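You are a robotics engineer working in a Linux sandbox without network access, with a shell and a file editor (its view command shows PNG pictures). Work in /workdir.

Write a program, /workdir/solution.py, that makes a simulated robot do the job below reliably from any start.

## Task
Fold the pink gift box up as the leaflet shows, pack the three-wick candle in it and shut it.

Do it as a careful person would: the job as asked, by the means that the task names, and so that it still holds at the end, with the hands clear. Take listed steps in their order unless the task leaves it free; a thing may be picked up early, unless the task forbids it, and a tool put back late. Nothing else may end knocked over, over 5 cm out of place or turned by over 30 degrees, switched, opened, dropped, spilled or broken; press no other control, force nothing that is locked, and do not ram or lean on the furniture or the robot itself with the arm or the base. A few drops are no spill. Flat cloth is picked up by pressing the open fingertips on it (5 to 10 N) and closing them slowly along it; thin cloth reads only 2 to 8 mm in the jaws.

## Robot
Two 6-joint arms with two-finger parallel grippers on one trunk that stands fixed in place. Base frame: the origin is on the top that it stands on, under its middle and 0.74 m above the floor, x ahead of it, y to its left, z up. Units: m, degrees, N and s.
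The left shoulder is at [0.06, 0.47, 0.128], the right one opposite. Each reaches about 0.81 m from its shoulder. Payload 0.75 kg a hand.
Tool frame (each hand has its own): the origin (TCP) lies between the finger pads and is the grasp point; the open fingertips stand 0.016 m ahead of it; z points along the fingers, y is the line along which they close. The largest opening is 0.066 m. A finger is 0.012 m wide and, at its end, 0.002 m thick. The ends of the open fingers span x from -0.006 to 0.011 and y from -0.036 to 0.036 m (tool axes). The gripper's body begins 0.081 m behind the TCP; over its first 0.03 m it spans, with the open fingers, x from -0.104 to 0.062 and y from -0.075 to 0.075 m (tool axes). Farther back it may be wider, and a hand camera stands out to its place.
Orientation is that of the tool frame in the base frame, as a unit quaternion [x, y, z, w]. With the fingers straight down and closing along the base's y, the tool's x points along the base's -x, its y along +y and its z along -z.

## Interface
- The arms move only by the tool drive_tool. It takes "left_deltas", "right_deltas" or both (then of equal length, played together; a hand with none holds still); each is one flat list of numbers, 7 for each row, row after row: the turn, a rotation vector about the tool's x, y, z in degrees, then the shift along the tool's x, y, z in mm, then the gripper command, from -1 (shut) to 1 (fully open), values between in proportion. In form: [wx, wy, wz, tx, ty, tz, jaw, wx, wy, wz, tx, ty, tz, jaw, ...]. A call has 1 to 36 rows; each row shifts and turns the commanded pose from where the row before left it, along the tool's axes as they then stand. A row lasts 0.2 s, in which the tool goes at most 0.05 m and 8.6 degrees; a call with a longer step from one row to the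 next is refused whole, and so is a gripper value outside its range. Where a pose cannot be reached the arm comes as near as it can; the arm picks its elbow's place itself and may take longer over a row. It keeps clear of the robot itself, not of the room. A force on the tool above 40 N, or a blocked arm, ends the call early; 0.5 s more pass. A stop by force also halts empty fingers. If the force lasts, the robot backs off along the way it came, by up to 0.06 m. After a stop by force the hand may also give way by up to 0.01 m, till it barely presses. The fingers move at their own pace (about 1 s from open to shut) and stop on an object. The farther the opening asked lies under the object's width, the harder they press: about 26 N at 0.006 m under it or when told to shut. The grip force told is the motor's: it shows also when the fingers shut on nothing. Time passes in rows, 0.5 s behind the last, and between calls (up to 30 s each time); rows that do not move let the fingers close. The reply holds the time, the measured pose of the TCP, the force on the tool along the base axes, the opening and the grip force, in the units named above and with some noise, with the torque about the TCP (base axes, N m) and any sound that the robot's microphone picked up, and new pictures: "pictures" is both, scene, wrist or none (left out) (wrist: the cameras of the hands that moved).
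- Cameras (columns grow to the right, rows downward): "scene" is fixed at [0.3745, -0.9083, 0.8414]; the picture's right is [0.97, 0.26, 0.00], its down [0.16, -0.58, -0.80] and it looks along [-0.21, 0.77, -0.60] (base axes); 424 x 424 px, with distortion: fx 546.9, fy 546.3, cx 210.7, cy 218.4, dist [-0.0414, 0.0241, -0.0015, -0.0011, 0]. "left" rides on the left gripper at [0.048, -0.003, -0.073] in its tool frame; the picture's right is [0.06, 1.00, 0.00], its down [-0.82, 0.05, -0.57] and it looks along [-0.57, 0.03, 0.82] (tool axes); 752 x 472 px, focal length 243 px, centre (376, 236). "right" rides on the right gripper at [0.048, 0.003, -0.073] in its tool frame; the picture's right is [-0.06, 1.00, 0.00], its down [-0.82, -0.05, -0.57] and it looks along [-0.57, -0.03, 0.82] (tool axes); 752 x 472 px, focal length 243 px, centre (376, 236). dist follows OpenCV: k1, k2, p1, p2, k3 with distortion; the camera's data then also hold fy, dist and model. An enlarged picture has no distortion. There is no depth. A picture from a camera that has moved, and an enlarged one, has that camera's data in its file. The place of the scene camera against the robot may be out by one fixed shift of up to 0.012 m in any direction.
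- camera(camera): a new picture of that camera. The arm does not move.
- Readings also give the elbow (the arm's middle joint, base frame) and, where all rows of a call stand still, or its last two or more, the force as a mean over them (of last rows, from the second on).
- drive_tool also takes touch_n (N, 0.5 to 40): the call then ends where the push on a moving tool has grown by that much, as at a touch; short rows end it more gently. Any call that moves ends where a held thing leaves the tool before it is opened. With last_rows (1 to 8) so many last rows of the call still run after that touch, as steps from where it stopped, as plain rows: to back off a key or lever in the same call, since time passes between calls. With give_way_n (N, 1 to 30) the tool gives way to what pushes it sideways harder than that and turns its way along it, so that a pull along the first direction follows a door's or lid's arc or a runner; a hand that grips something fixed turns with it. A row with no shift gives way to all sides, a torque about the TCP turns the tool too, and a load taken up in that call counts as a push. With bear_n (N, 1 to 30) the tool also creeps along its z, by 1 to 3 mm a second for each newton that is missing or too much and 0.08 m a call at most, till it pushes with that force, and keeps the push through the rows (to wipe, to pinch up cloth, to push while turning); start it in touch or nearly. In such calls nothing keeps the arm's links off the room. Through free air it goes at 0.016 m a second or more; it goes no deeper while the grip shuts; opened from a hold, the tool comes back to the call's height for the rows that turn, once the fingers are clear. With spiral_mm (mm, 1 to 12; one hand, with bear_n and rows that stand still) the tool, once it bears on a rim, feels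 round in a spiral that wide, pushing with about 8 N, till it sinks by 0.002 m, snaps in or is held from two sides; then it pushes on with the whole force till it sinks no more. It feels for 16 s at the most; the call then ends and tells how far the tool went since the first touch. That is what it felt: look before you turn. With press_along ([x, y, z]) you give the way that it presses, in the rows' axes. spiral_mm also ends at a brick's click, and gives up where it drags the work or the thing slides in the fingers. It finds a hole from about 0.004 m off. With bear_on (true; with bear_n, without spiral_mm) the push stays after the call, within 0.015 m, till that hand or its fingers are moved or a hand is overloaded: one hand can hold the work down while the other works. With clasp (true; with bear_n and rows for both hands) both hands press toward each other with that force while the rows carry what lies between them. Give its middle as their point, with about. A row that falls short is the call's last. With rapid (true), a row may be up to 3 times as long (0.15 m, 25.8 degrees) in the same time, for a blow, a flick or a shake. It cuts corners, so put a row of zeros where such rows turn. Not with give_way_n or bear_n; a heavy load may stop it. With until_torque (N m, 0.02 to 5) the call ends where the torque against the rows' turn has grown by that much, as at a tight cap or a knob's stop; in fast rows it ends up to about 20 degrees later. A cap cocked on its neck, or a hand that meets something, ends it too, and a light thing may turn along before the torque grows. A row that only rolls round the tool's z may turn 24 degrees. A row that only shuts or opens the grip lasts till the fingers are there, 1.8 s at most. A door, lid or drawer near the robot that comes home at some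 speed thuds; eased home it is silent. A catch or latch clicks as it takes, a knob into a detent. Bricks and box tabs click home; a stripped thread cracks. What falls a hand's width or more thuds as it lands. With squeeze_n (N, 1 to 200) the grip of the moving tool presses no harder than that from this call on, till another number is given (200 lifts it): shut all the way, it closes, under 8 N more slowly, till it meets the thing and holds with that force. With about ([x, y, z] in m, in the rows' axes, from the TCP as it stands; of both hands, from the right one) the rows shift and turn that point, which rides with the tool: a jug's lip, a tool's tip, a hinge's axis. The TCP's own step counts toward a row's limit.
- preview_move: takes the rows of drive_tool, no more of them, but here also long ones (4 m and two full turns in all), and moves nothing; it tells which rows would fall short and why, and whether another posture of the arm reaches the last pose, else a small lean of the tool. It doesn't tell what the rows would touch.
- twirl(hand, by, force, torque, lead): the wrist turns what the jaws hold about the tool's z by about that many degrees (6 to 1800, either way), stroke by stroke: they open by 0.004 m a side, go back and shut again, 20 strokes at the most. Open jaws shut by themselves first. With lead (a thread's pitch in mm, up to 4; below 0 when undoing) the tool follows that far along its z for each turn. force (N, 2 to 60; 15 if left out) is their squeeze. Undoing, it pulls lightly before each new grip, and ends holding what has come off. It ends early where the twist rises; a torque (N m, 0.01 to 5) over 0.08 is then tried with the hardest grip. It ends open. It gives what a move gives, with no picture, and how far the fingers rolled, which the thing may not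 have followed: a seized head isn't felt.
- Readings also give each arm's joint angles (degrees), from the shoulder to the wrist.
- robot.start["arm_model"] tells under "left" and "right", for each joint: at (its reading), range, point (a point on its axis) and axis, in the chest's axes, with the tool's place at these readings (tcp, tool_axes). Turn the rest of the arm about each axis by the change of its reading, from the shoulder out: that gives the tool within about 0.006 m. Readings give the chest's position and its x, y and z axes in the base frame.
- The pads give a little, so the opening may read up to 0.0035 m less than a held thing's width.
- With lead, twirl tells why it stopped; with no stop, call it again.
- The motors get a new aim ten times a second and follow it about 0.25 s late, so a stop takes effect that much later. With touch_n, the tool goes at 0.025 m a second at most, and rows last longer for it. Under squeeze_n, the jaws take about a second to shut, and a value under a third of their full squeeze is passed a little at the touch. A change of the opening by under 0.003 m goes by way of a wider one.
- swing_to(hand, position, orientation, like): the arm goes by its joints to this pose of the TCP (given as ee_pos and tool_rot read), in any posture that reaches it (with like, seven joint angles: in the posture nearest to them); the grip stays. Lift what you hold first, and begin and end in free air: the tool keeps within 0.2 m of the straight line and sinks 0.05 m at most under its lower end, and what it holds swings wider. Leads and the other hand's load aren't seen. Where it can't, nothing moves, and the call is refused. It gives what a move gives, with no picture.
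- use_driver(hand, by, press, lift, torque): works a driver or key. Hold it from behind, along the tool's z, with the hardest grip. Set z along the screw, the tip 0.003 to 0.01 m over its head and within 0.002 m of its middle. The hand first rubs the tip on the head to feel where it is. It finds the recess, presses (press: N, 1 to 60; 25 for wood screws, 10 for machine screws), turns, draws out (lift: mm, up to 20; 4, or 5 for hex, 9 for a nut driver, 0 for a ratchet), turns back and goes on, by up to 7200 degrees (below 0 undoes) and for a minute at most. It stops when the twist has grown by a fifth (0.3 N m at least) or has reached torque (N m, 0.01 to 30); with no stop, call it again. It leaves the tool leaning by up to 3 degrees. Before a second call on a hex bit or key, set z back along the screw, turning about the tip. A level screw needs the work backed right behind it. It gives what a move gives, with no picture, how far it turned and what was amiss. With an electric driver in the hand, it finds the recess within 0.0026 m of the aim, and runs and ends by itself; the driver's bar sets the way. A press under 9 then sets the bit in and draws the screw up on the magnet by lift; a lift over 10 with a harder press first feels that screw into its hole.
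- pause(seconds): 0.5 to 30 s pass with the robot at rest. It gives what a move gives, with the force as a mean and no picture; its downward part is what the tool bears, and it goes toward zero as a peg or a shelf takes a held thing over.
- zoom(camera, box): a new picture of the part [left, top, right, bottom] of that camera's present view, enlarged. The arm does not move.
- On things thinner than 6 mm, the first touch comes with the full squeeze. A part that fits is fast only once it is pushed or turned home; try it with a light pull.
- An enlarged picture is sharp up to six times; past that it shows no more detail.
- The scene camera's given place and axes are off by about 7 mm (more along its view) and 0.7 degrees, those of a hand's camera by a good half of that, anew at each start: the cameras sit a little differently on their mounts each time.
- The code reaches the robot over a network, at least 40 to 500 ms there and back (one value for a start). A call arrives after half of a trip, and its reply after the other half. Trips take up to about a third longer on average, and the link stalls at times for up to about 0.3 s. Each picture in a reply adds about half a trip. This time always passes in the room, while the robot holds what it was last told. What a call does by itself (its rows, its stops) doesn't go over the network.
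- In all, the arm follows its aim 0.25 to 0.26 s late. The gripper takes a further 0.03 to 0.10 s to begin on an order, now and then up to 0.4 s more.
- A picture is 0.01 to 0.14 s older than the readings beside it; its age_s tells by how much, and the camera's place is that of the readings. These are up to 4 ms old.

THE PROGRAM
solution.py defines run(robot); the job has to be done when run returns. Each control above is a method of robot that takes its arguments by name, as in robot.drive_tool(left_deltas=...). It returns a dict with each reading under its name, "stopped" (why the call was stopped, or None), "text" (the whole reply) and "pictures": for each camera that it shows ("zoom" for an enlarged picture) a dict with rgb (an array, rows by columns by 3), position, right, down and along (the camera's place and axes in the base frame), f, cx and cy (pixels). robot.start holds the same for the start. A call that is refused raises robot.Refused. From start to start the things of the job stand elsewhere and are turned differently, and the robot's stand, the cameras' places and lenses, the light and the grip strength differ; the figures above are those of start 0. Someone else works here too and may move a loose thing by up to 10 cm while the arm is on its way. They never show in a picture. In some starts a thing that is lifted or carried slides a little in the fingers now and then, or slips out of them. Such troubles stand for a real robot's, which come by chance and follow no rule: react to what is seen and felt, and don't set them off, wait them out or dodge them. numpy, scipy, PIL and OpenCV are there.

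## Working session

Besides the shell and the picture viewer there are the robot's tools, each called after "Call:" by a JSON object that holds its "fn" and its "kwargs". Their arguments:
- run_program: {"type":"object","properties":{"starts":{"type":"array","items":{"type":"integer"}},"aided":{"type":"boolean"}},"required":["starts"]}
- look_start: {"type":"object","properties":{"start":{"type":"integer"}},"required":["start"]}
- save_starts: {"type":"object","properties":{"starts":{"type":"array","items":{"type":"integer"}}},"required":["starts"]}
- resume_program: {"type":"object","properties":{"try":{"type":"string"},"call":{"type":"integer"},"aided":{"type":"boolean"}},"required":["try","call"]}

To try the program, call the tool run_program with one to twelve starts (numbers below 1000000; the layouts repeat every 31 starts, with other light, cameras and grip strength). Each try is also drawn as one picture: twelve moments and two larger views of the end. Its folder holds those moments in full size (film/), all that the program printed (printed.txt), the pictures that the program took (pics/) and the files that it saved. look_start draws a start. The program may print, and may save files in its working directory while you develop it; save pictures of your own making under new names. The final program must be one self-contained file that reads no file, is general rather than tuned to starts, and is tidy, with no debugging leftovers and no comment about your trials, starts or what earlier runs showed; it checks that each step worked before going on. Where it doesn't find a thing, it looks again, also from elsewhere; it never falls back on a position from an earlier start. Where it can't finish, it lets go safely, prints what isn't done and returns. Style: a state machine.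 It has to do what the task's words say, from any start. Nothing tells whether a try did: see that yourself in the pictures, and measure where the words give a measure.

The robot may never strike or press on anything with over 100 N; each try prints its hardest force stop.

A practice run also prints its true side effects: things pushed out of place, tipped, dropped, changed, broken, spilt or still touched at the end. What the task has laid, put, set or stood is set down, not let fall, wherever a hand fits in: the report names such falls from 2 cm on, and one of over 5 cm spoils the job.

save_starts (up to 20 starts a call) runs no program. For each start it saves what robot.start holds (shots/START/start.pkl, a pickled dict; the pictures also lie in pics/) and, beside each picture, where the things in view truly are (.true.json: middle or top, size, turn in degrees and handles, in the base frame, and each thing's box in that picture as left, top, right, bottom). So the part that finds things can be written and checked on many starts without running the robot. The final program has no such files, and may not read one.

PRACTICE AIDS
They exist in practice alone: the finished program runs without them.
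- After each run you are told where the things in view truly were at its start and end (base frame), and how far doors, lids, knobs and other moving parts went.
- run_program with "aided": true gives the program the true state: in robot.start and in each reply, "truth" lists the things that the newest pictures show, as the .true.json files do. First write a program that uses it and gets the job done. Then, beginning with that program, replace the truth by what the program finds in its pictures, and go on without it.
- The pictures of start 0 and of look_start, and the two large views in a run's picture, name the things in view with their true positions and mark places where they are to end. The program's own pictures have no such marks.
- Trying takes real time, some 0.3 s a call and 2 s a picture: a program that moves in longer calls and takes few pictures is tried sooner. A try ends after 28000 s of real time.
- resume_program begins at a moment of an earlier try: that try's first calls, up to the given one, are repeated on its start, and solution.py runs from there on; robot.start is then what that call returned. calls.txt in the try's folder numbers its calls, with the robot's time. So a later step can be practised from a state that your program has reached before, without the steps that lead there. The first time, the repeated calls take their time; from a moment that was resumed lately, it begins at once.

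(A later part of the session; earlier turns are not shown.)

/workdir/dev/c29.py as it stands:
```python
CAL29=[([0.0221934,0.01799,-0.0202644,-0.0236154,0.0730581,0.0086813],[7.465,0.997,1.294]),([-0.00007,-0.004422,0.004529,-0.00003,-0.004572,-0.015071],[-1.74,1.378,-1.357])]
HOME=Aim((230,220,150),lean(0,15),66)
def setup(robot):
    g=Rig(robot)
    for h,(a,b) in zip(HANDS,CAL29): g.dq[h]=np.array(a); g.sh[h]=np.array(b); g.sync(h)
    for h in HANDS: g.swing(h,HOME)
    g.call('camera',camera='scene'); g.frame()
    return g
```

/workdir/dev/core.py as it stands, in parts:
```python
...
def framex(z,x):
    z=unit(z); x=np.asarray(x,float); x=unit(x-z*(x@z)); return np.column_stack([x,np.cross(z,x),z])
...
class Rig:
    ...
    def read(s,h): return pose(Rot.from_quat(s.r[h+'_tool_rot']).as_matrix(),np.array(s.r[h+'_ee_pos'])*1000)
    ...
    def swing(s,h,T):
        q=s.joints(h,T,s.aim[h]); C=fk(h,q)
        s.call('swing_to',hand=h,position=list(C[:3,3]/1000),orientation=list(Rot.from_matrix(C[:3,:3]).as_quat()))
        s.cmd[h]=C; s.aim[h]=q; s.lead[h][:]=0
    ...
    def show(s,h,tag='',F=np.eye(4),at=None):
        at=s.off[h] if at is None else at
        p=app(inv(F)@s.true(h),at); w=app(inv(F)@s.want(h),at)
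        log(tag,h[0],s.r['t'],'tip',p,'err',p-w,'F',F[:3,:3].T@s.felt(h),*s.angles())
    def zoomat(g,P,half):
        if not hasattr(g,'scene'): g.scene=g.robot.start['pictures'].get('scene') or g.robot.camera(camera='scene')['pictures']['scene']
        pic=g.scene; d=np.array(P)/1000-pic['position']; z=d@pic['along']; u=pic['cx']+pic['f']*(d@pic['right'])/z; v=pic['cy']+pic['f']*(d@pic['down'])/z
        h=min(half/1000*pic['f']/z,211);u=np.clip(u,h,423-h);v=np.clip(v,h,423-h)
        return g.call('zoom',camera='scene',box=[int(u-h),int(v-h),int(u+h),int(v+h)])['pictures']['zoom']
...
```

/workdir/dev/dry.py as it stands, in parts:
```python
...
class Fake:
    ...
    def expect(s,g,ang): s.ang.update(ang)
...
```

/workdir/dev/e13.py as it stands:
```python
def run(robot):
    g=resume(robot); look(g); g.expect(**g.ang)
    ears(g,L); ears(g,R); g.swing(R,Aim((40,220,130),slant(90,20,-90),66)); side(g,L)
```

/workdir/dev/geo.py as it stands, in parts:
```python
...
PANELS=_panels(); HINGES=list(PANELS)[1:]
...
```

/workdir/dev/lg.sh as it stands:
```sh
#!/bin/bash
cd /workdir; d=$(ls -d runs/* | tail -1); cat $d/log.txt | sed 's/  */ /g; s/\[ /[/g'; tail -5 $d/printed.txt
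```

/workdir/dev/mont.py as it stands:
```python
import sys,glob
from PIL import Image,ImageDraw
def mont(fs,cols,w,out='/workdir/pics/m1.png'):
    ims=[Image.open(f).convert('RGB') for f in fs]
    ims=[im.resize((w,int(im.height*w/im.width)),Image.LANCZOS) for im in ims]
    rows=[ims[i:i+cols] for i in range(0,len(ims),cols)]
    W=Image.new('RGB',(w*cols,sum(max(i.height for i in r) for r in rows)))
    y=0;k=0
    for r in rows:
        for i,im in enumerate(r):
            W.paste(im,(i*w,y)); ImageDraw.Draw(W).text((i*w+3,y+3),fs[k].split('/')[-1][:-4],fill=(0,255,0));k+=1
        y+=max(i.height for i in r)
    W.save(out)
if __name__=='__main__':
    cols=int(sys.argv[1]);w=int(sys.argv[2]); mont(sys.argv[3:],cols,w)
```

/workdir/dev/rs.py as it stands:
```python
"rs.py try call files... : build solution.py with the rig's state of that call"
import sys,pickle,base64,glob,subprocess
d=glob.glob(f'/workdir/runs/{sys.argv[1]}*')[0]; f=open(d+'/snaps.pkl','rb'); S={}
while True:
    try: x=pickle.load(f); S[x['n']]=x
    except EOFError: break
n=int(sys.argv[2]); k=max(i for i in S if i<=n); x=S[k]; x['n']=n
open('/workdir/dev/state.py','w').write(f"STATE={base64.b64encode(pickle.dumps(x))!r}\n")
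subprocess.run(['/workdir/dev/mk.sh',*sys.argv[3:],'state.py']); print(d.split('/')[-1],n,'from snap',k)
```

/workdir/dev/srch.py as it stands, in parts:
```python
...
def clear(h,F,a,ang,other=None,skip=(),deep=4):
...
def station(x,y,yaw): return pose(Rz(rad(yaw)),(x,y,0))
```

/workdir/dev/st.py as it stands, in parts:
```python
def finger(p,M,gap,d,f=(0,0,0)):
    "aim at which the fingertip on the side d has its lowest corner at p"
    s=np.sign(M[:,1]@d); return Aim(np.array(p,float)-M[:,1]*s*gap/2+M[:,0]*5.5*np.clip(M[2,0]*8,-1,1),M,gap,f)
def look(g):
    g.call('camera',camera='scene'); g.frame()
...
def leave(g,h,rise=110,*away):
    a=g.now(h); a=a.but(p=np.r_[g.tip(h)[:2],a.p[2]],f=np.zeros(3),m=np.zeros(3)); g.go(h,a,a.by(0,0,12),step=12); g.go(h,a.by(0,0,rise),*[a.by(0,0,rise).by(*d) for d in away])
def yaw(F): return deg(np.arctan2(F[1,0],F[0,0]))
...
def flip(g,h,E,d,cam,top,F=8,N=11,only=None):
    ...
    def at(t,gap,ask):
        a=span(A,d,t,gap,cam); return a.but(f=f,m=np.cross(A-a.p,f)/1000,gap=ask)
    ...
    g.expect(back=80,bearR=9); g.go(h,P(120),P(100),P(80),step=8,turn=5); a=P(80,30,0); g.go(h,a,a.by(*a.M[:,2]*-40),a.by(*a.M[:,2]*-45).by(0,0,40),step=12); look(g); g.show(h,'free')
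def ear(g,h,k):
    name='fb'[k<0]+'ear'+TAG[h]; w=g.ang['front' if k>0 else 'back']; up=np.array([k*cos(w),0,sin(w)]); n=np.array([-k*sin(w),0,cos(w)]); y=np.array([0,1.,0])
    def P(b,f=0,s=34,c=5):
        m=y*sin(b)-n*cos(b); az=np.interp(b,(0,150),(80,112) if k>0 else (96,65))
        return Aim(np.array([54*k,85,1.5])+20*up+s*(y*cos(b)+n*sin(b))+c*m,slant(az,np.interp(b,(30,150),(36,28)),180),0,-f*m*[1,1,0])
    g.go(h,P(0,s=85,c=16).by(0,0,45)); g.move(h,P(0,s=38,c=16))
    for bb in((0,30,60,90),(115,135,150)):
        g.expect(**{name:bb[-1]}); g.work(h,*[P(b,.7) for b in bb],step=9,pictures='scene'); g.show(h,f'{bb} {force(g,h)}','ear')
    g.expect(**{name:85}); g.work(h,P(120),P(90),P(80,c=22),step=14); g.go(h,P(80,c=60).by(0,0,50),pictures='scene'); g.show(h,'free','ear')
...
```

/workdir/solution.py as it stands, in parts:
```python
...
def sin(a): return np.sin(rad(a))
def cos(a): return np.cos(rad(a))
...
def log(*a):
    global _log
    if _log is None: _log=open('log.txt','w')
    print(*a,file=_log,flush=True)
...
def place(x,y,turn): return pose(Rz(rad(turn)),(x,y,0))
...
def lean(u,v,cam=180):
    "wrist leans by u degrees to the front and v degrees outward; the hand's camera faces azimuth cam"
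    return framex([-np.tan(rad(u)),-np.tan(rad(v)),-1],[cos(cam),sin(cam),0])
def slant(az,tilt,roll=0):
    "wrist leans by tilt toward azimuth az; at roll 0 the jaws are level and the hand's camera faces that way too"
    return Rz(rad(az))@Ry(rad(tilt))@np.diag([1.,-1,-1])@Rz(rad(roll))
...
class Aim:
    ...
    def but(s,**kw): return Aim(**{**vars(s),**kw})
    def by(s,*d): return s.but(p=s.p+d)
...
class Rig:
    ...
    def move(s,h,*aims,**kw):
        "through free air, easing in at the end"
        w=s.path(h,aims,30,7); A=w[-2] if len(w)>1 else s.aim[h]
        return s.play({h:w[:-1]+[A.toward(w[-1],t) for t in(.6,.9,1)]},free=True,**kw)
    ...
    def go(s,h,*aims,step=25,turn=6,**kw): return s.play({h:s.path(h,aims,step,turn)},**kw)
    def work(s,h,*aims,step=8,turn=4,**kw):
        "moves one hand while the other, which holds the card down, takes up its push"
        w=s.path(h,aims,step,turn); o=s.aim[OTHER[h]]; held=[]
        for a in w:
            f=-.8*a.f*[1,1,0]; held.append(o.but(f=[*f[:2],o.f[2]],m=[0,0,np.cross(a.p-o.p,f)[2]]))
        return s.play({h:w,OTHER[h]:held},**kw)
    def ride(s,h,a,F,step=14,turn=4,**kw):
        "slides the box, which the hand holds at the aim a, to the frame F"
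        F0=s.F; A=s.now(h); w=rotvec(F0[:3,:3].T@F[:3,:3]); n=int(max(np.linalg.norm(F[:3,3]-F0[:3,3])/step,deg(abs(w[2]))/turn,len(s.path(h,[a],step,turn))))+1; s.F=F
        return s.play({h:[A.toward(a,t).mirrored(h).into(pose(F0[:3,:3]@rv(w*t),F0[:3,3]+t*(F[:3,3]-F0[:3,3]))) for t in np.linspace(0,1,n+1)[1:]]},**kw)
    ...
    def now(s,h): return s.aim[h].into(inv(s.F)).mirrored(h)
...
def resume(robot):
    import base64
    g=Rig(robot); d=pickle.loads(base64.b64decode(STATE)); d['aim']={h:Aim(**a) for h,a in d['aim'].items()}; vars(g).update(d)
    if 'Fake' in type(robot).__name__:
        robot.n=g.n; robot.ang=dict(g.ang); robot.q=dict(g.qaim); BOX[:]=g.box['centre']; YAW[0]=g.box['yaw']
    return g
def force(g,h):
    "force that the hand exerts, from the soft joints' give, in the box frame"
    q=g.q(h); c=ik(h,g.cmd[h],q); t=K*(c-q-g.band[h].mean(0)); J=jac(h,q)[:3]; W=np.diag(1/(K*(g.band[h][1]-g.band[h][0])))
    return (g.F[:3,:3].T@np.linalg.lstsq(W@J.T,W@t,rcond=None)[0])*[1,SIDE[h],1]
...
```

View /workdir/start0/pics/000_scene.png

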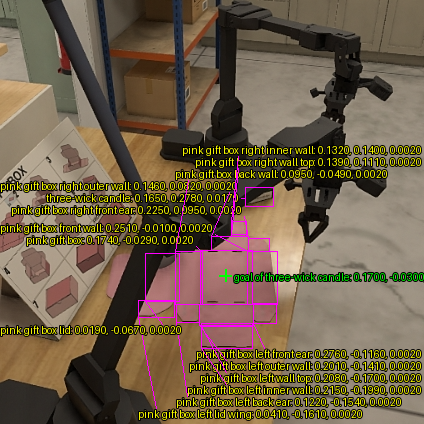

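```bash
cd /workdir; cat runs/042_start29/log.txt | sed 's/  */ /g' | tail -40; sed -n 78,100p runs/042_start29/calls.txt | cut -c1-120; python3 dev/mont.py 2 500 runs/042_start29/film/09_163s.png runs/042_start29/film/11_190s.png
```

```text
#19 level -0.1 -2.4 l [80 43 1] e [ 0.2 2.8 -0.5] g64 |0,0,2 y0 t0
#21 shut l [78 43 -1] e [ 0.8 2.7 -0.1] g60 |1,-1,2 y0 t0
#22 t21.0 l [68 47 7] e [-6.8 6.5 -3.7] g41 |1,1,2 y2 t0
#25 free l [60 39 56] e [ 1.1 0.9 -6. ] g66 |0,0,2 y0 t0
#30 shut l [79 41 -1] e [1.6 1.3 0.1] g59 |0,0,2 y0 t0
#31 t21.0 l [75 44 10] e [ 0.7 4.4 -0.6] g58 outerL1 front24 |-1,2,2 y1 t0
#32 t42 l [62 48 14] e [-5.5 8. -5.1] g42 outerL1 front13 |-1,5,2 y1 t0
#35 free l [37 39 57] e [-0.2 -0.2 -2.5] g66 front13 |0,0,2 y0 t0
#40 shut l [78 42 -1] e [0.6 1.7 0.1] g58 front13 |1,1,2 y0 t0
#41 t21.0 l [75 43 9] e [ 1.4 3.2 -0.8] g55 front37 |1,1,2 y0 t0
#42 t42 l [68 45 17] e [ 0.8 5.3 -1.2] g52 front58 |-1,2,2 y1 t0
STOPPED stopped in row 3 (left hand): the force on the tool passed its limit at 40 N (the readings
#45 free l [37 38 65] e [-1.6 -1. 6.1] g66 front27 |0,0,2 y0 t0
#48 in l [71 37 23] e [-0.9 -2.8 2.8] g22 front27 |-16,-2,2 y0 t1
#49 pinch l [70 35 26] e [-1.8 -5.3 5.9] g5 front31 back1 |-23,-4,4 y0 t2
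#50 90 l [52 35 38] e [-2.2 -4.8 12. ] g5 front67 |-21,-3,2 y0 t0
#51 125 l [27 36 41] e [-11.1 -4.3 20. ] g5 front100 |-22,-4,2 y0 t0
#52 137 l [26 38 28] e [-7.4 -2.4 10.5] g2 front135 |3,-3,2 y2 t0
#53 146 l [24 38 25] e [-6.6 -1.8 11. ] g2 fearL-5 fearR-5 front140 |3,-3,2 y2 t0
#57 free l [ 86 194 130] e [-1.3 -0.6 5.3] g66 fearL-1 fearR-1 front76 |0,0,2 y0 t0
#63 level 1.5 -1.0 r [-76 109 2] e [-2.5 0.8 -0.4] g64 fearL-1 fearR-1 front76 |0,0,2 y0 t0
#65 shut r [-76 106 1] e [-2.3 0.7 -0.1] g57 fearL-1 fearR-1 front76 |1,-1,2 y0 t0
#66 t21.0 r [-78 103 11] e [-4.2 1.4 -0.7] g56 fearL-1 fearR-1 front76 bearR25 |1,-1,2 y-1 t0
#67 t42 r [-79 95 19] e [-5.1 0.1 -0.7] g53 fearL-1 fearR-1 front76 bearR48 |1,-1,2 y-2 t0
#70 free r [-82 67 56] e [-5.2 0.5 -4.3] g66 fearL-1 fearR-1 front76 bearR20 |0,-0,2 y0 t0
#73 in r [-79 94 13] e [2.9 1. 2. ] g20 fearL-1 fearR-1 front74 bearR24 |7,17,2 y-1 t0
#74 pinch r [-76 92 21] e [ 5.9 -1.3 9.1] g6 fearL-1 fearR-1 front74 bearR38 |5,22,2 y1 t0
#75 slid r [-79 87 21] e [ 2.8 -5.7 9.4] g5 fearL-1 fearR-1 front74 bearR38 |-1,28,2 y3 t0
#76 (15, 30) r [-71 93 28] e [ 2.6 -1.2 4.8] g5 fearL-1 fearR-1 front74 bearR34 back19 |-5,26,2 y5 t0
#77 (45, 60) r [-62 98 29] e [ 0.4 -0. 1.8] g4 fearL-1 fearR-1 front74 bearR18 back49 |7,18,2 y-2 t0
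#78 (75, 90) r [-52 101 29] e [0.9 2.3 1.4] g2 fearL-1 fearR-1 front74 bearR7 back87 |4,15,2 y-2 t0
#79 (105, 120, 130) r [-41 101 27] e [-1.1 2.7 2.9] g2 fearL-1 fearR-1 front74 bearR-15 back131 |6,16,2 y-2 t0
#80 slid r [-37 98 28] e [ 2.9 -0.3 3.1] g2 fearL-1 fearR-1 front74 bearR-16 back128 |16,18,2 y-3 t0
#81 145 r [-32 96 26] e [ 2.3 -1.3 5.5] g2 fearL-1 fearR-1 front74 bearL-7 bearR-19 back141 |16,20,2 y-3 t0
#84 free r [-59 157 94] e [ 1.3 -0.8 1.5] g30 fearL-1 fearR-1 front74 bearL-1 topR1 innerR1 bearR3 back82 |0,-0,2 y0 t0
78 171.7 s drive_tool
79 175.4 s drive_tool
80 178.9 s drive_tool
81 181.3 s drive_tool
82 185.4 s drive_tool
83 189.6 s drive_tool
84 189.9 s camera
```

View /workdir/pics/m1.png

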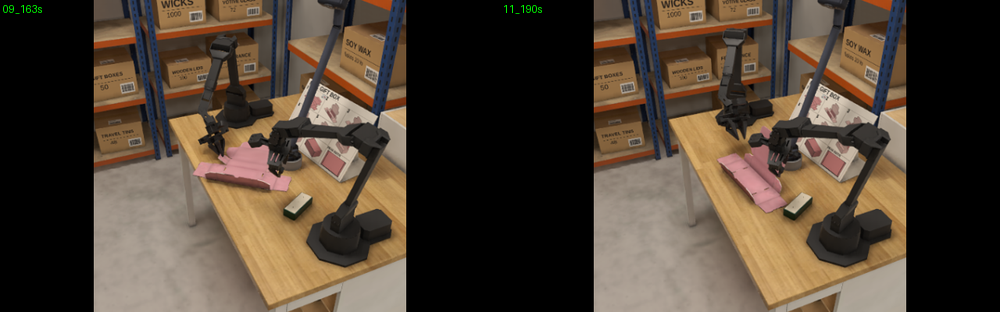

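```bash
cd /workdir/dev; python3 - <<'E'
s=open('st.py').read()
s=s[:s.index('def ear(g,h,k):')]
s+='''def fetch(g,h,x,y,turn):
    "slides the box by its front wall"
    w=g.ang['front']; out=np.array([cos(w),0,sin(w)]); P=lambda r,gap:Aim(np.array([54,40,1.5])+r*out,framex(-out,(0,1,0)),gap)
    g.swing(h,P(130,40)); g.move(h,P(30,40)); g.go(h,P(30,0),step=12); g.ride(h,P(30,0),place(x,y,turn)); g.go(h,P(30,30),P(120,30),step=20); look(g); log('fetched',g.F[:2,3],yaw(g.F))
def pin(g,h,u=0,v=22,a=10,b=20,N=8):
    A=Aim((u,v,4),lean(a,b),0); g.swing(h,A.by(10,30,130)); g.move(h,A.by(0,0,60),A.by(0,0,10)); g.go(h,A,A.but(f=np.array([0,0,-N])),step=6)
def ear(g,h,k):
    name='fb'[k<0]+'ear'+TAG[h]; w=g.ang['front' if k>0 else 'back']; up=np.array([k*cos(w),0,sin(w)]); n=np.array([-k*sin(w),0,cos(w)]); y=np.array([0,1.,0])
    def P(b,f=0,s=34,c=5):
        m=y*sin(b)-n*cos(b); at=lambda *x:np.interp(b,(0,75,150),x)
        M=lean(at(20,5,-10),at(15,22,14)) if k>0 else lean(at(0,20,28),at(28,24,16))
        return Aim(np.array([54*k,85,1.5])+22*up+s*(y*cos(b)+n*sin(b))+c*m,M,0,-f*m*[1,1,0])
    if k>0: g.move(h,P(0,s=38,c=22).by(0,0,60),P(0,s=38,c=18))
    else: g.move(h,P(0,s=75,c=22).by(60,0,50),P(0,s=75,c=22).by(0,0,20),P(0,s=40,c=20))
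    for bb in((0,30,60,90),(115,135,150)):
        g.expect(**{name:bb[-1]}); g.work(h,*[P(b,.7) for b in bb],step=9,pictures='scene'); g.show(h,f'{bb} {force(g,h)}','ear front back')
    g.expect(**{name:85}); g.work(h,P(120),P(90),P(80,c=22),step=14); g.go(h,P(80,c=40).by(0,0,50),pictures='scene'); g.show(h,'free','ear front back')
def ears(g,h):
    g.swing(h,Aim((60,160,110),lean(20,15),0)); pin(g,OTHER[h]); look(g)
    ear(g,h,1); ear(g,h,-1); leave(g,OTHER[h],80,(40,110,30))
def inner(g,h):
    t=TAG[h]; g.z=flip(g,h,(15,198),(0,1),180,42,only='outer top inner'); g.expect(**{'top'+t:8,'inner'+t:16}); g.swing(h,Aim((40,170,130),lean(10,10),66))
def side(g,h):
    t=TAG[h]; only='outer top inner ear front back'; z=0
    def P(o,c,r=36,gap=None,f=0):
        a=o+c; v=88.3+53*cos(o)+6.8*cos(o+c/2)+r*cos(a)+2*sin(a); w=z+1.5+53*sin(o)+6.8*sin(o+c/2)+r*sin(a)-2*cos(a)
        gap=np.interp(a,(130,190),(0,60)) if gap is None else gap
        return finger((8,v,w),lean(np.interp(a,(20,120),(25,10)),np.interp(a,(20,120,165,215),(20,20,10,0))),gap,(0,-1,0),(0,-f*sin(a),f*cos(a)))
    g.swing(h,P(0,4,70).by(0,0,80)); pin(g,OTHER[h]); look(g)
    g.move(h,P(0,4,66)); g.go(h,P(0,5,42),step=6,pictures='scene'); g.show(h,'under',only)
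    for oc in(((12,25),(30,35)),((50,48),(70,60)),((85,75),),((90,95),),((90,115),)):
        o,c=oc[-1]; g.expect(**{'outer'+t:o,'top'+t:c/2,'inner'+t:c/2}); g.work(h,*[P(o,c,f=.8) for o,c in oc],step=6,pictures='scene'); g.show(h,oc,only)
    g.zoomat((0,88*SIDE[h],40),110)
    for c,gap in((135,48),(155,32),(170,20),(180,0)):
        g.expect(**{'top'+t:c/2,'inner'+t:c/2}); a=P(90,c,gap=max(gap,12)); g.go(h,a.but(gap=gap),step=5,pictures='scene'); g.show(h,c,only)
    g.zoomat((0,88*SIDE[h],40),110)
    a=g.now(h).but(gap=40); g.go(h,a,a.by(0,0,90),step=14,pictures='scene'); g.show(h,'free',only); leave(g,OTHER[h],80,(40,110,30))
'''
open('st.py','w').write(s)
open('e13.py','w').write('''def run(robot):
    g=resume(robot); look(g); g.expect(**g.ang)
    fetch(g,R,220,0,0); g.swing(R,Aim((40,170,130),lean(10,10),66)); inner(g,L); inner(g,R); ears(g,L); ears(g,R); g.swing(R,Aim((40,170,130),lean(10,10),66)); side(g,L)
''')
E
python3 rs.py 042 84 mot.py geo.py c29.py st.py e13.py; python3 dry.py
```

```text
042_start29 84 from snap 83
#87 line 288 fetch r:jump=-14 r:straight=27
#88 line 288 fetch r:shank/front=-0
#89 line 288 fetch r:shank/front=-0
#125 line 300 ear l:shank/fearL=1
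#126 line 300 ear Lrail/Rrail=-3 l:shank/fearL=-1
#127 line 301 ear Lrail/Rrail=6
#129 line 298 ear l:rail/wingL=-12
#130 line 300 ear l:shank/bearL=0
#131 line 300 ear Lrail/Rrail=-6
#132 line 301 ear Lrail/Rrail=3
#142 line 300 ear r:shank/fearR=1
#143 line 300 ear Lrail/Rrail=-6 r:shank/fearR=-1
#144 line 301 ear Lrail/Rrail=5
#146 line 298 ear r:rail/wingR=-12
#147 line 300 ear r:shank/bearR=0
#148 line 300 ear Lrail/Rrail=-9
#149 line 301 ear Lrail/Rrail=-1
#160 line 314 side l:shank/innerL=-4
#161 line 316 side l:shank/innerL=-1
#164 line 316 side Lf-/Rrail=9 Lrail/Rrail=13
#165 line 316 side Lrail/Rrail=-3 Lf-/Rrail=6
#167 line 319 side Lrail/Rrail=-8 Lf-/Rrail=7
#168 line 319 side Lrail/Rrail=-9 Lf-/Rrail=12
#169 line 319 side Lrail/Rrail=-9
#170 line 319 side Lrail/Rrail=-6 l:shank/fearL=-4 l:shank/outerL=-3 l:shank/topL=-3 l:shank/innerL=-4
#172 line 321 side Lrail/Rrail=-5
#174 line 220 leave Lrail/Rrail=-4
calls 174 time 177
```

```bash
cd /workdir/dev; cat > t.py <<'E'
exec(open('/workdir/dev/srch.py').read())
F=station(220,0,0); y=np.array([0,1.,0])
def PE(k,b,w,s=34,c=5):
    up=np.array([k*cos(w),0,sin(w)]); n=np.array([-k*sin(w),0,cos(w)]); m=y*sin(b)-n*cos(b); at=lambda *x:np.interp(b,(0,75,150),x)
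    M=lean(at(20,5,-10),at(15,22,14)) if k>0 else lean(at(0,20,28),at(28,24,16))
    return Aim(np.array([54*k,85,1.5])+22*up+s*(y*cos(b)+n*sin(b))+c*m,M,0)
def PS(o,c,r=36,z=0):
    a=o+c; v=88.3+53*cos(o)+6.8*cos(o+c/2)+r*cos(a)+2*sin(a); w=z+1.5+53*sin(o)+6.8*sin(o+c/2)+r*sin(a)-2*cos(a)
    return finger((8,v,w),lean(np.interp(a,(20,120),(25,10)),np.interp(a,(20,120,165,215),(20,20,10,0))),np.interp(a,(130,190),(0,60)),(0,-1,0))
W=[PE(1,150,75),PE(-1,150,82),PS(90,95),PS(90,115)]
ang=dict(front=77,back=82,fearL=85,bearL=85,fearR=85,bearR=85)
out=[]
for u,v,az,t,r in itertools.product((-10,10),(15,30),(30,50,70,90),(15,25,35),(0,-30,-60,-90,-120,-150,150,30,60)):
    a=Aim((u,v,4),slant(az,t,r),0); w={}
    for i,o in enumerate(W):
        m,d=clear(R,F,a,ang,o,skip=[p for p in PANELS if p=='base' or i])
        for k,x in m.items(): w[k]=min(x,w.get(k,1e9))
    s=sorted(w.items(),key=lambda x:x[1])[:3]; out.append((s[0][1],(u,v,az,t,r),s,d))
out.sort(key=lambda x:-x[0])
for sc,p,s,d in out[:12]: print(p,' '.join(f'{k}={v:.0f}' for k,v in s),d.round().astype(int))
E
time python3 t.py
```

```text
(10, 15, 70, 25, -150) rail/orail=9 cam/orail=10 rail/fearR=10 [ 61  24 102  30  40  80]
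(-10, 15, 70, 35, -150) rail/fearR=6 rail/wingR=6 rail/of-=8 [ 60  22 111  52  34  59]
(10, 30, 50, 25, 150) cam/orail=3 rail/front=8 rail/fearR=11 [ 58  26  99  31  51 119]
(-10, 30, 70, 25, -150) rail/wingR=1 rail/orail=6 cam/lid=7 [ 62  21 108  31  38  80]
(10, 30, 70, 25, -60) shank/fearR=1 d405/orail=8 rail/front=9 [ 60  23 104  30  40 -11]
(10, 30, 90, 25, -60) rail/orail=1 rail/of-=7 cam/lid=7 [ 64  20 109  22  30  17]
(-10, 30, 50, 25, 150) cam/orail=1 rail/lid=1 rail/wingR=3 [ 60  25 102  32  49 120]
(10, 30, 70, 15, -150) rail/orail=0 rail/of-=7 motor/orail=9 [63 25 99 15 47 94]
(10, 15, 90, 35, -60) cam/bearR=-0 rail/fearR=1 rail/orail=2 [ 62  20 114  48  21  -9]
(10, 15, 70, 25, -60) d405/orail=-0 rail/orail=0 motor/orail=3 [ 61  25 101  29  41  -8]
(10, 30, 50, 25, -150) rail/of-=-1 rail/orail=2 shank/fearR=2 [58 27 98 31 52 59]
(-10, 30, 30, 35, 150) rail/front=-1 cam/orail=2 shank/front=7 [55 32 93 39 64 95]
real	0m14.042s
user	0m14.149s
sys	0m0.081s
```

```bash
cd /workdir/dev; cat > t.py <<'E'
exec(open('/workdir/dev/srch.py').read())
F=station(220,0,0); y=np.array([0,1.,0]); H=Aim((10,15,4),slant(70,25,-150),0)
def PE(k,b,w,M,s=34,c=5):
    up=np.array([k*cos(w),0,sin(w)]); n=np.array([-k*sin(w),0,cos(w)]); m=y*sin(b)-n*cos(b)
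    return Aim(np.array([54*k,85,1.5])+22*up+s*(y*cos(b)+n*sin(b))+c*m,M,0)
for b,c,s in((0,20,40),(45,5,36),(90,5,34),(150,5,34)):
    out=[]
    for u,v,cam in itertools.product((-10,0,10,20,30,40),(10,20,30,40),(150,180,210,240)):
        m,d=clear(L,F,PE(-1,b,82,lean(u,v,cam),s,c),dict(front=77,back=82,fearL=85,bearL=b),H,skip=['base'])
        m['shank/bearL']+=15
        S=sorted(m.items(),key=lambda x:x[1])[:3]; out.append((S[0][1],(u,v,cam),S,d))
    out.sort(key=lambda x:-x[0]); print(b)
    for sc,p,S,d in out[:7]: print(p,' '.join(f'{k}={v:.0f}' for k,v in S),d.round().astype(int))
E
time python3 t.py
```

```text
0
(10, 40, 210) elb=8 rail/wingL=10 sing=12 [-61   1 144 -85  26  -7]
(10, 40, 240) elb=7 sing=11 cam/wingL=14 [-61   0 145 -86  25 -38]
(30, 40, 240) shank/bearL=6 d405/table=9 cam/wingL=10 [-51   9 137 -72  46 -56]
(10, 30, 210) rail/wingL=6 shank/bearL=10 motor/wingL=13 [-63   1 137 -51  28 -46]
(-10, 20, 150) motor/wingL=6 shank/wingL=7 rail/wingL=7 [-79   0 133  13  26 -62]
(20, 40, 240) cam/wingL=5 elb=11 shank/bearL=16 [-56   4 141 -77  36 -47]
(20, 40, 210) shank/bearL=4 elb=12 rail/wingL=17 [-55   4 140 -77  36 -11]
45
(30, 10, 210) shank/bearL=11 cam/wingL=14 rail/front=16 [-54  20 107 -32  68 -70]
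(40, 20, 210) rail/front=9 shank/bearL=9 rail/fearL=11 [-49  23 109 -43  70 -58]
(10, 40, 240) cam/wingL=9 shank/bearL=13 elb=14 [-54   4 138 -75  30 -44]
(10, 40, 210) shank/bearL=8 cam/wingL=12 elb=15 [-54   4 137 -75  30 -12]
(20, 40, 240) shank/bearL=7 cam/wingL=14 elb=18 [-50   8 134 -70  40 -51]
(40, 30, 210) shank/bearL=5 d405/table=15 rail/front=17 [-46  20 116 -51  65 -43]
(0, 40, 210) sing=5 elb=11 shank/bearL=12 [-59   1 141 -83  19  -6]
90
(30, 40, 210) cam/wingL=20 d405/table=21 shank/fearL=25 [-48  16 122 -64  51 -23]
(30, 40, 150) rail/innerL=19 shank/bearL=20 rail/table=24 [-48  16 122 -63  51  29]
(30, 30, 180) shank/bearL=19 cam/wingL=20 rail/innerL=25 [-50  18 115 -50  56 -11]
(20, 40, 240) cam/wingL=18 elb=24 d405/table=24 [-51  11 128 -68  40 -55]
(30, 30, 210) shank/fearL=18 cam/wingL=18 shank/bearL=19 [-50  18 115 -50  56 -44]
(20, 30, 240) shank/bearL=17 rail/wingL=18 cam/wingL=21 [-53  12 121 -49  45 -79]
(30, 40, 240) d405/table=16 shank/bearL=23 rail/wingL=29 [-48  16 123 -64  51 -63]
150
(30, 20, 180) rail/orail=11 cam/wingL=12 cam/lid=13 [-56  24 102 -40  62 -29]
(30, 30, 210) cam/wingL=9 cam/lid=15 rail/orail=17 [-54  20 111 -51  54 -48]
(30, 30, 180) cam/wingL=9 shank/fearL=14 cam/lid=14 [-55  20 110 -50  54 -15]
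(30, 30, 150) cam/wingL=8 shank/fearL=10 d405/orail=13 [-55  20 110 -50  54  11]
(30, 40, 210) cam/wingL=6 cam/lid=18 rail/fearL=19 [-53  18 119 -65  48 -26]
(40, 30, 210) shank/fearL=6 rail/orail=9 rail/fearL=10 [-52  26 105 -52  65 -50]
(30, 40, 180) cam/wingL=5 rail/innerL=15 shank/fearL=17 [-53  18 118 -65  48   3]
real	0m6.153s
user	0m6.269s
sys	0m0.096s
```

```bash
cd /workdir/dev; python3 - <<'E'
s=open('st.py').read()
s=s.replace("framex(-out,(0,1,0)),gap)\n    g.swing(h,P(130,40))","framex(-out-[0,.35,0],(0,1,0)),gap)\n    g.swing(h,P(120,40))")
s=s.replace('''def pin(g,h,u=0,v=22,a=10,b=20,N=8):
    A=Aim((u,v,4),lean(a,b),0); g.swing(h,A.by(10,30,130))''','''def pin(g,h,u=10,v=15,N=8):
    A=Aim((u,v,4),slant(70,25,-150),0); g.swing(h,A.by(10,30,120))''')
s=s.replace("lean(at(0,20,28),at(28,24,16))","lean(at(8,24,30),at(38,31,20),at(220,203,180))")
s=s.replace("g.move(h,P(0,s=75,c=22).by(60,0,50),P(0,s=75,c=22).by(0,0,20),P(0,s=40,c=20))","g.move(h,P(0,s=80,c=22).by(60,0,30),P(0,s=75,c=22).by(0,0,10),P(0,s=40,c=20))")
open('st.py','w').write(s)
E
python3 rs.py 042 84 mot.py geo.py c29.py st.py e13.py; python3 dry.py 164 168
```

```text
042_start29 84 from snap 83
#88 line 288 fetch r:shank/front=-0
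#89 line 288 fetch r:shank/front=-0
#125 line 300 ear l:shank/fearL=1
#126 line 300 ear Lrail/Rrail=12 l:shank/fearL=-1
#129 line 298 ear l:shank/bearL=-1
#142 line 300 ear r:shank/fearR=1
#143 line 300 ear r:shank/fearR=-1
#146 line 298 ear r:shank/bearR=1
#160 line 314 side l:shank/innerL=-4
#161 line 316 side l:shank/innerL=-1
#167 line 319 side Lrail/Rrail=11
#168 line 319 side Lrail/Rrail=10 Lrail/Rcam=14
#169 line 319 side Lrail/Rrail=11 Lrail/Rcam=15
#170 line 319 side Lrail/Rrail=11 l:shank/fearL=-4 l:shank/outerL=-3 l:shank/topL=-3 l:shank/innerL=-4
#172 line 321 side Lrail/Rrail=11
#174 line 220 leave Lrail/Rrail=13
calls 174 time 179
```

View /workdir/pics/m1.png

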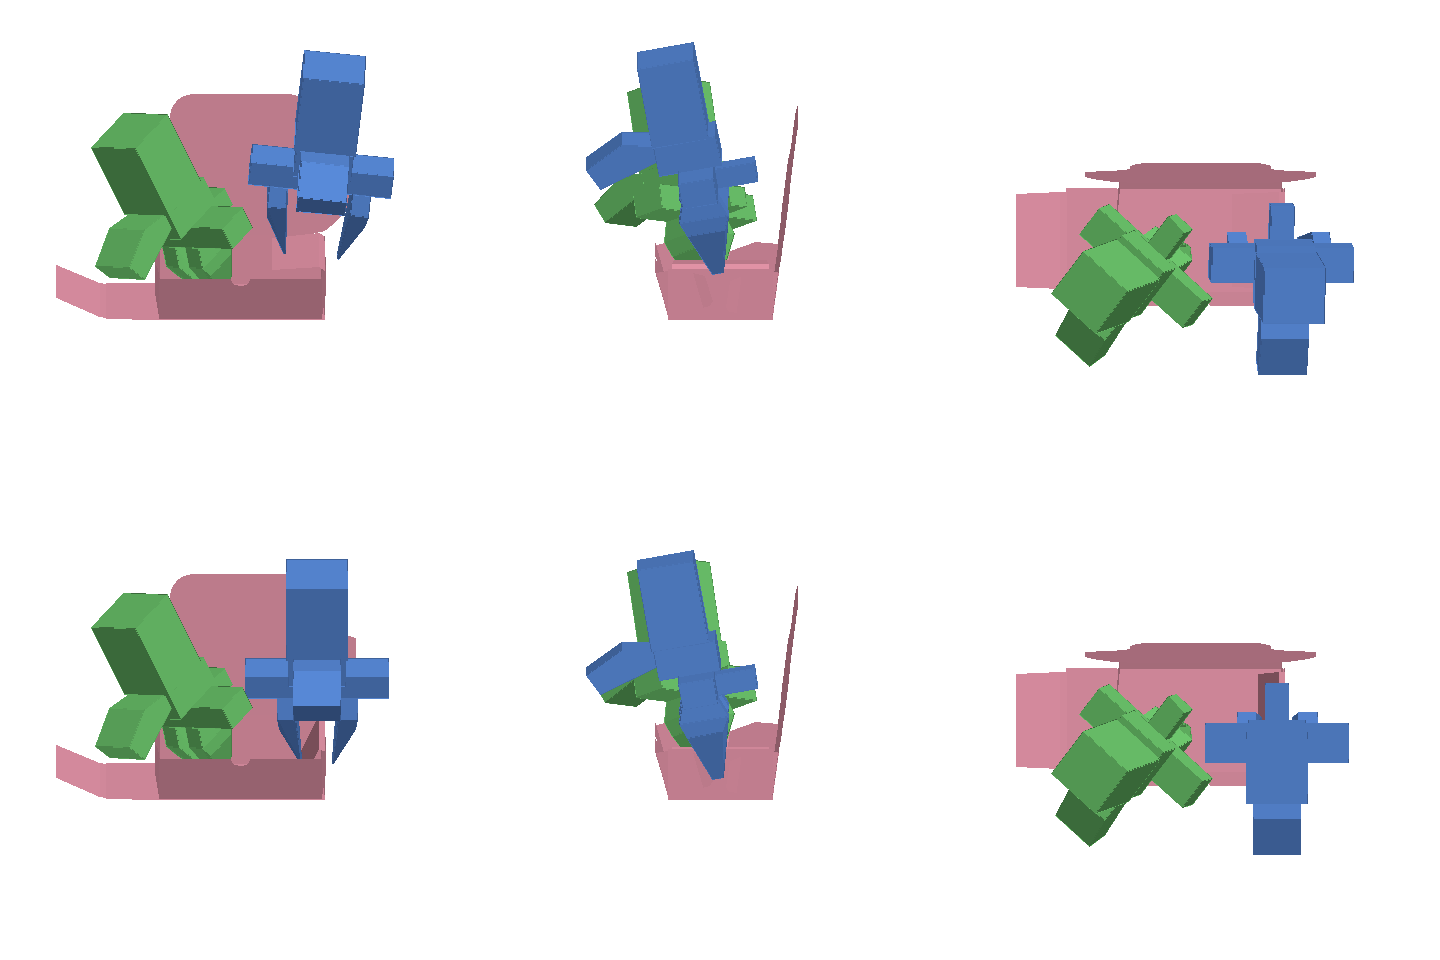

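```bash
cd /workdir/dev; python3 - <<'E'
s=open('st.py').read()
s=s.replace("lean(np.interp(a,(20,120),(25,10)),np.interp(a,(20,120,165,215),(20,20,10,0)))","lean(np.interp(a,(60,160),(30,8)),np.interp(a,(20,70,120,165,215),(52,40,22,12,0)))")
s=s.replace("g.go(h,P(0,5,42),step=6","g.go(h,P(0,5,40),step=6")
open('st.py','w').write(s)
E
python3 rs.py 042 84 mot.py geo.py c29.py st.py e13.py; python3 dry.py q | tail -22
```

```text
042_start29 84 from snap 83
  swing left [-43.   8. 103. -23.  71. -32.]
  swing right [57. 11. 97. 23. 59. 88.]
#125 line 300 ear l:shank/fearL=1
#126 line 300 ear Lrail/Rrail=12 l:shank/fearL=-1
#129 line 298 ear l:shank/bearL=-1
  swing right [ 41.  10. 100.  24.  77.  32.]
  swing left [-60.   9. 100. -22.  53. -89.]
#142 line 300 ear r:shank/fearR=1
#143 line 300 ear r:shank/fearR=-1
#146 line 298 ear r:shank/bearR=1
  swing right [ 47.   2. 104.  15.  74.  43.]
  swing left [-23.  -3. 141. -61.  62.  27.]
  swing right [57. 11. 97. 23. 59. 88.]
#159 line 314 side l:rail/table=-6
#160 line 314 side l:rail/table=-7 l:shank/innerL=0
#161 line 316 side l:rail/table=-1 l:shank/innerL=-3
#167 line 319 side Lrail/Rrail=12
#168 line 319 side Lrail/Rrail=10 Lrail/Rcam=14
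#169 line 319 side Lrail/Rrail=11 Lrail/Rcam=15
#170 line 319 side Lrail/Rrail=13 l:shank/fearL=-4 l:shank/outerL=-3 l:shank/topL=-3 l:shank/innerL=-4
#172 line 321 side Lrail/Rrail=14
calls 174 time 180
```

```bash
cd /workdir/dev; python3 - <<'E'
s=open('st.py').read()
s=s.replace("lean(np.interp(a,(60,160),(30,8)),np.interp(a,(20,70,120,165,215),(52,40,22,12,0)))","lean(np.interp(a,(60,160),(22,8)),np.interp(a,(20,70,120,165,215),(40,36,22,12,0)))")
s=s.replace("g.go(h,P(0,5,40),step=6","g.go(h,P(0,5,44),step=6")
open('st.py','w').write(s)
E
python3 rs.py 042 84 mot.py geo.py c29.py st.py e13.py; python3 dry.py  | tail -10
```

```text
042_start29 84 from snap 83
#143 line 300 ear r:shank/fearR=-1
#146 line 298 ear r:shank/bearR=1
#160 line 314 side l:shank/innerL=0
#161 line 316 side l:shank/innerL=-4
#167 line 319 side Lrail/Rrail=12
#168 line 319 side Lrail/Rrail=10 Lrail/Rcam=14
#169 line 319 side Lrail/Rrail=11 Lrail/Rcam=15
#170 line 319 side Lrail/Rrail=13 l:shank/fearL=-4 l:shank/outerL=-3 l:shank/topL=-3 l:shank/innerL=-4
#172 line 321 side Lrail/Rrail=14
calls 174 time 179
```

Call:
{"fn": "resume_program", "kwargs": {"try": "042_start29", "call": 84, "aided": true}}

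```text
start 29: the program crashed; ended at 255 s after 46 calls; force stops 2, the hardest at 46 N; side effects: none; picture: runs/043_start29/film.png
truly, at the start (base frame, m): pink gift box middle [0.222, -0.014, 0.002], turned 89.0 degrees; three-wick candle middle [0.108, 0.269, 0.017], turned 28.0 degrees; pink gift box inside top [0.218, -0.014, 0.003], turned 89.0 degrees; pink gift box left front ear middle [0.3, -0.123, 0.002], turned to -0.0 degrees (shut 90.0, open 0.0); pink gift box front wall middle [0.302, -0.014, 0.002], turned to 0.0 degrees (shut 90.0, open 0.0); pink gift box left outer wall middle [0.22, -0.129, 0.002], turned to -0.0 degrees (shut 90.0, open 0.0); pink gift box left wall top middle [0.22, -0.158, 0.002], turned to 0.0 degrees (shut 90.0, open 0.0); pink gift box right front ear middle [0.302, 0.094, 0.002], turned to -0.0 degrees (shut 90.0, open 0.0); pink gift box left inner wall middle [0.22, -0.188, 0.002], turned to 0.0 degrees (shut 90.0, open 0.0); pink gift box left back ear middle [0.141, -0.121, 0.002], turned to 0.0 degrees (shut 90.0, open 0.0); pink gift box right outer wall middle [0.223, 0.101, 0.002], turned to -0.0 degrees (shut 90.0, open 0.0); pink gift box back wall middle [0.141, -0.013, 0.002], turned to -0.0 degrees (shut 90.0, open 0.0); pink gift box right inner wall middle [0.223, 0.161, 0.002], turned to 0.0 degrees (shut 90.0, open 0.0); pink gift box right wall top middle [0.223, 0.131, 0.002], turned to 0.0 degrees (shut 90.0, open 0.0); pink gift box right back ear middle [0.143, 0.096, 0.002], turned to 0.0 degrees (shut 90.0, open 0.0); pink gift box left lid wing middle [0.06, -0.108, 0.002], turned to 0.0 degrees (shut 90.0, open 0.0)
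truly, at the end (base frame, m): pink gift box middle [0.21, -0.018, 0.002], turned 129.0 degrees; three-wick candle middle [0.108, 0.269, 0.017], turned 28.0 degrees; pink gift box inside top [0.207, -0.02, 0.003], turned 129.0 degrees; pink gift box front wall middle [0.272, 0.033, 0.002], turned to 0.0 degrees (shut 90.0, open 0.0); pink gift box left outer wall middle [0.282, -0.107, 0.002], turned to 0.0 degrees (shut 90.0, open 0.0); pink gift box back wall middle [0.147, -0.069, 0.002], turned to -0.0 degrees (shut 90.0, open 0.0); pink gift box right front ear middle [0.203, 0.116, 0.002], turned to -0.0 degrees (shut 90.0, open 0.0); pink gift box left front ear middle [0.34, -0.052, 0.002], turned to 0.0 degrees (shut 90.0, open 0.0); pink gift box left wall top middle [0.301, -0.13, 0.002], turned to 0.0 degrees (shut 90.0, open 0.0); pink gift box right wall top middle [0.119, 0.095, 0.002], turned to -1.3 degrees (shut 90.0, open 0.0); pink gift box right inner wall middle [0.101, 0.117, 0.007], turned to 13.5 degrees (shut 90.0, open 0.0); pink gift box left back ear middle [0.217, -0.152, 0.002], turned to 0.2 degrees (shut 90.0, open 0.0); pink gift box right outer wall middle [0.138, 0.072, 0.002], turned to 0.2 degrees (shut 90.0, open 0.0); pink gift box left inner wall middle [0.319, -0.153, 0.008], turned to 14.3 degrees (shut 90.0, open 0.0); pink gift box right back ear middle [0.08, 0.017, 0.002], turned to 0.1 degrees (shut 90.0, open 0.0); pink gift box lid middle [0.086, -0.118, 0.002], turned to 0.0 degrees (shut 90.0, open 0.0)
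truly, parts that move: pink gift box left front ear turns from 90 (shut) to 0 (open) degrees: -0 at the start, -0 to 0.1 on the way, 0 at the end; pink gift box front wall turns from 90 (shut) to 0 (open) degrees: 0 at the start, 0 to 0.6 on the way, 0 at the end; pink gift box left outer wall turns from 90 (shut) to 0 (open) degrees: -0 at the start, -0.2 to 0.5 on the way, 0 at the end; pink gift box left wall top turns from 90 (shut) to 0 (open) degrees: 0 at the start, -0.3 to 10.6 on the way, 0 at the end; pink gift box right front ear turns from 90 (shut) to 0 (open) degrees: -0 at the start, -0 to 0.3 on the way, -0 at the end; pink gift box left inner wall turns from 90 (shut) to 0 (open) degrees: 0 at the start, -0.1 to 38 on the way, 14.3 at the end; pink gift box left back ear turns from 90 (shut) to 0 (open) degrees: 0 at the start, 0 to 0.3 on the way, 0.2 at the end; pink gift box right outer wall turns from 90 (shut) to 0 (open) degrees: -0 at the start, -0.5 to 0.7 on the way, 0.2 at the end
Traceback (most recent call last):
  File "solution.py", line 324, in run
    fetch(g,R,220,0,0); g.swing(R,Aim((40,170,130),lean(10,10),66)); inner(g,L); inner(g,R); ears(g,L); ears(g,R); g.swing(R,Aim((40,170,130),lean(10,10),66)); side(g,L)
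                                                                                             ~~~~^^^^^
  File "solution.py", line 304, in ears
    ear(g,h,1); ear(g,h,-1); leave(g,OTHER[h],80,(40,110,30))
                ~~~^^^^^^^^
  File "solution.py", line 298, in ear
    else: g.move(h,P(0,s=80,c=22).by(60,0,30),P(0,s=75,c=22).by(0,0,10),P(0,s=40,c=20))
          ~~~~~~^^^^^^^^^^^^^^^^^^^^^^^^^^^^^^^^^^^^^^^^^^^^^^^^^^^^^^^^^^^^^^^^^^^^^^^
  File "solution.py", line 123, in move
    return s.play({h:w[:-1]+[A.toward(w[-1],t) for t in(.6,.9,1)]},free=True,**kw)
           ~~~~~~^^^^^^^^^^^^^^^^^^^^^^^^^^^^^^^^^^^^^^^^^^^^^^^^^^^^^^^^^^^^^^^^^
  File "solution.py", line 110, in play
    r=s.call('drive_tool',**args,**kw)
  File "solution.py", line 84, in call
    r=getattr(s.robot,name)(**kw); s.r={**s.r,'stopped':None,**r}; s.n+=1
Refused: row 4 steps farther than a row can; nothing moved
```

```bash
cd /workdir/dev; ./lg.sh
```

```text
fetched [215. -20.] 41.0
#98 level 1.1 -0.9 l [16 174 2] e [1.5 1.7 -0.8] g65 |0,0,2 y0 t0
#100 shut l [18 172 0] e [2.6 2.6 0. ] g58 |1,2,2 y0 t0
#101 t21.0 l [18 170 11] e [3. 4.1 -0.3] g58 innerL16 topL8 |-0,1,2 y0 t0
#102 t42 l [19 164 19] e [3.7 3.9 -1. ] g56 innerL41 topL5 |-0,1,2 y0 t0
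STOPPED stopped in row 3 (left hand): the held thing left the tool; the commanded pose is now the 
#105 free l [19 141 56] e [-1. 0.2 4.4] g66 innerL13 topL-1 |0,0,2 y0 t0
#111 level 1.9 -0.7 r [13 174 3] e [-2.1 1.5 -0.3] g64 innerL13 topL-1 |0,0,2 y0 t0
#113 shut r [13 171 0] e [-1.8 1.9 -0.5] g59 innerL13 topL-1 |0,0,2 y0 t0
#114 t21.0 r [11 167 11] e [-4.4 0.6 -1.1] g58 innerL13 topL-1 topR11 innerR12 |4,3,2 y-2 t0
#115 t42 r [10 160 19] e [-4.9 0. -1.6] g56 innerL13 topL-1 topR7 innerR38 |5,4,2 y-2 t0
STOPPED stopped in row 2 (right hand): the held thing left the tool; the commanded pose is now the
#118 free r [12 138 57] e [1.9 -0.5 2.3] g66 innerL14 topL-1 innerR14 |0,0,2 y0 t0
STOPPED stopped in row 9 (left hand): the force on the tool passed its limit at 46 N (the readings
#126 (0, 30, 60, 90) [0.2 0.1 -2.5] l [75 88 40] e [-0.9 -1.6 3.8] g0 |-1,1,2 y0 t0
#127 (115, 135, 150) [1. 2.4 2.3] l [74 59 26] e [-1.6 0.4 3. ] g0 |-1,1,2 y0 t0
#129 free l [74 131 83] e [-1.6 0.9 5.2] g0 |-1,1,2 y0 t0
           ~~~~~~~~~~~~^^
Refused: row 4 steps farther than a row can; nothing moved
```

```bash
cd /workdir; wc -l runs/043*/calls.txt runs/042*/calls.txt; sed -n '1,14p;80,90p' runs/043*/calls.txt; sed -n '1,16p' runs/042*/calls.txt; head -20 runs/043*/printed.txt
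```

```text
 129 runs/043_start29/calls.txt
  84 runs/042_start29/calls.txt
 213 total
1 1.8 s swing_to
2 4.1 s swing_to
3 4.4 s camera
4 5.9 s swing_to
5 7.3 s swing_to
6 9.4 s drive_tool
7 10.9 s drive_tool
8 13.8 s drive_tool
9 15.3 s drive_tool
10 17.1 s drive_tool
11 17.0 s camera
12 17.4 s camera
13 18.8 s swing_to
14 21.4 s swing_to
80 161.7 s drive_tool
81 163.8 s drive_tool
82 167.9 s drive_tool
83 172.2 s drive_tool
84 172.4 s camera
85 172.9 s camera
86 176.8 s swing_to
87 178.6 s drive_tool
88 180.9 s drive_tool
89 183.9 s drive_tool
90 186.9 s drive_tool
1 1.8 s swing_to
2 4.1 s swing_to
3 4.4 s camera
4 5.9 s swing_to
5 7.3 s swing_to
6 9.4 s drive_tool
7 10.9 s drive_tool
8 13.8 s drive_tool
9 15.3 s drive_tool
10 17.1 s drive_tool
11 17.0 s camera
12 17.4 s camera
13 18.8 s swing_to
14 21.4 s swing_to
15 23.5 s drive_tool
16 24.9 s drive_tool
Traceback (most recent call last):
  File "solution.py", line 324, in run
    fetch(g,R,220,0,0); g.swing(R,Aim((40,170,130),lean(10,10),66)); inner(g,L); inner(g,R); ears(g,L); ears(g,R); g.swing(R,Aim((40,170,130),lean(10,10),66)); side(g,L)
                                                                                             ~~~~^^^^^
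  File "solution.py", line 304, in ears
    ear(g,h,1); ear(g,h,-1); leave(g,OTHER[h],80,(40,110,30))
                ~~~^^^^^^^^
  File "solution.py", line 298, in ear
    else: g.move(h,P(0,s=80,c=22).by(60,0,30),P(0,s=75,c=22).by(0,0,10),P(0,s=40,c=20))
          ~~~~~~^^^^^^^^^^^^^^^^^^^^^^^^^^^^^^^^^^^^^^^^^^^^^^^^^^^^^^^^^^^^^^^^^^^^^^^
  File "solution.py", line 123, in move
    return s.play({h:w[:-1]+[A.toward(w[-1],t) for t in(.6,.9,1)]},free=True,**kw)
           ~~~~~~^^^^^^^^^^^^^^^^^^^^^^^^^^^^^^^^^^^^^^^^^^^^^^^^^^^^^^^^^^^^^^^^^
  File "solution.py", line 110, in play
    r=s.call('drive_tool',**args,**kw)
  File "solution.py", line 84, in call
```

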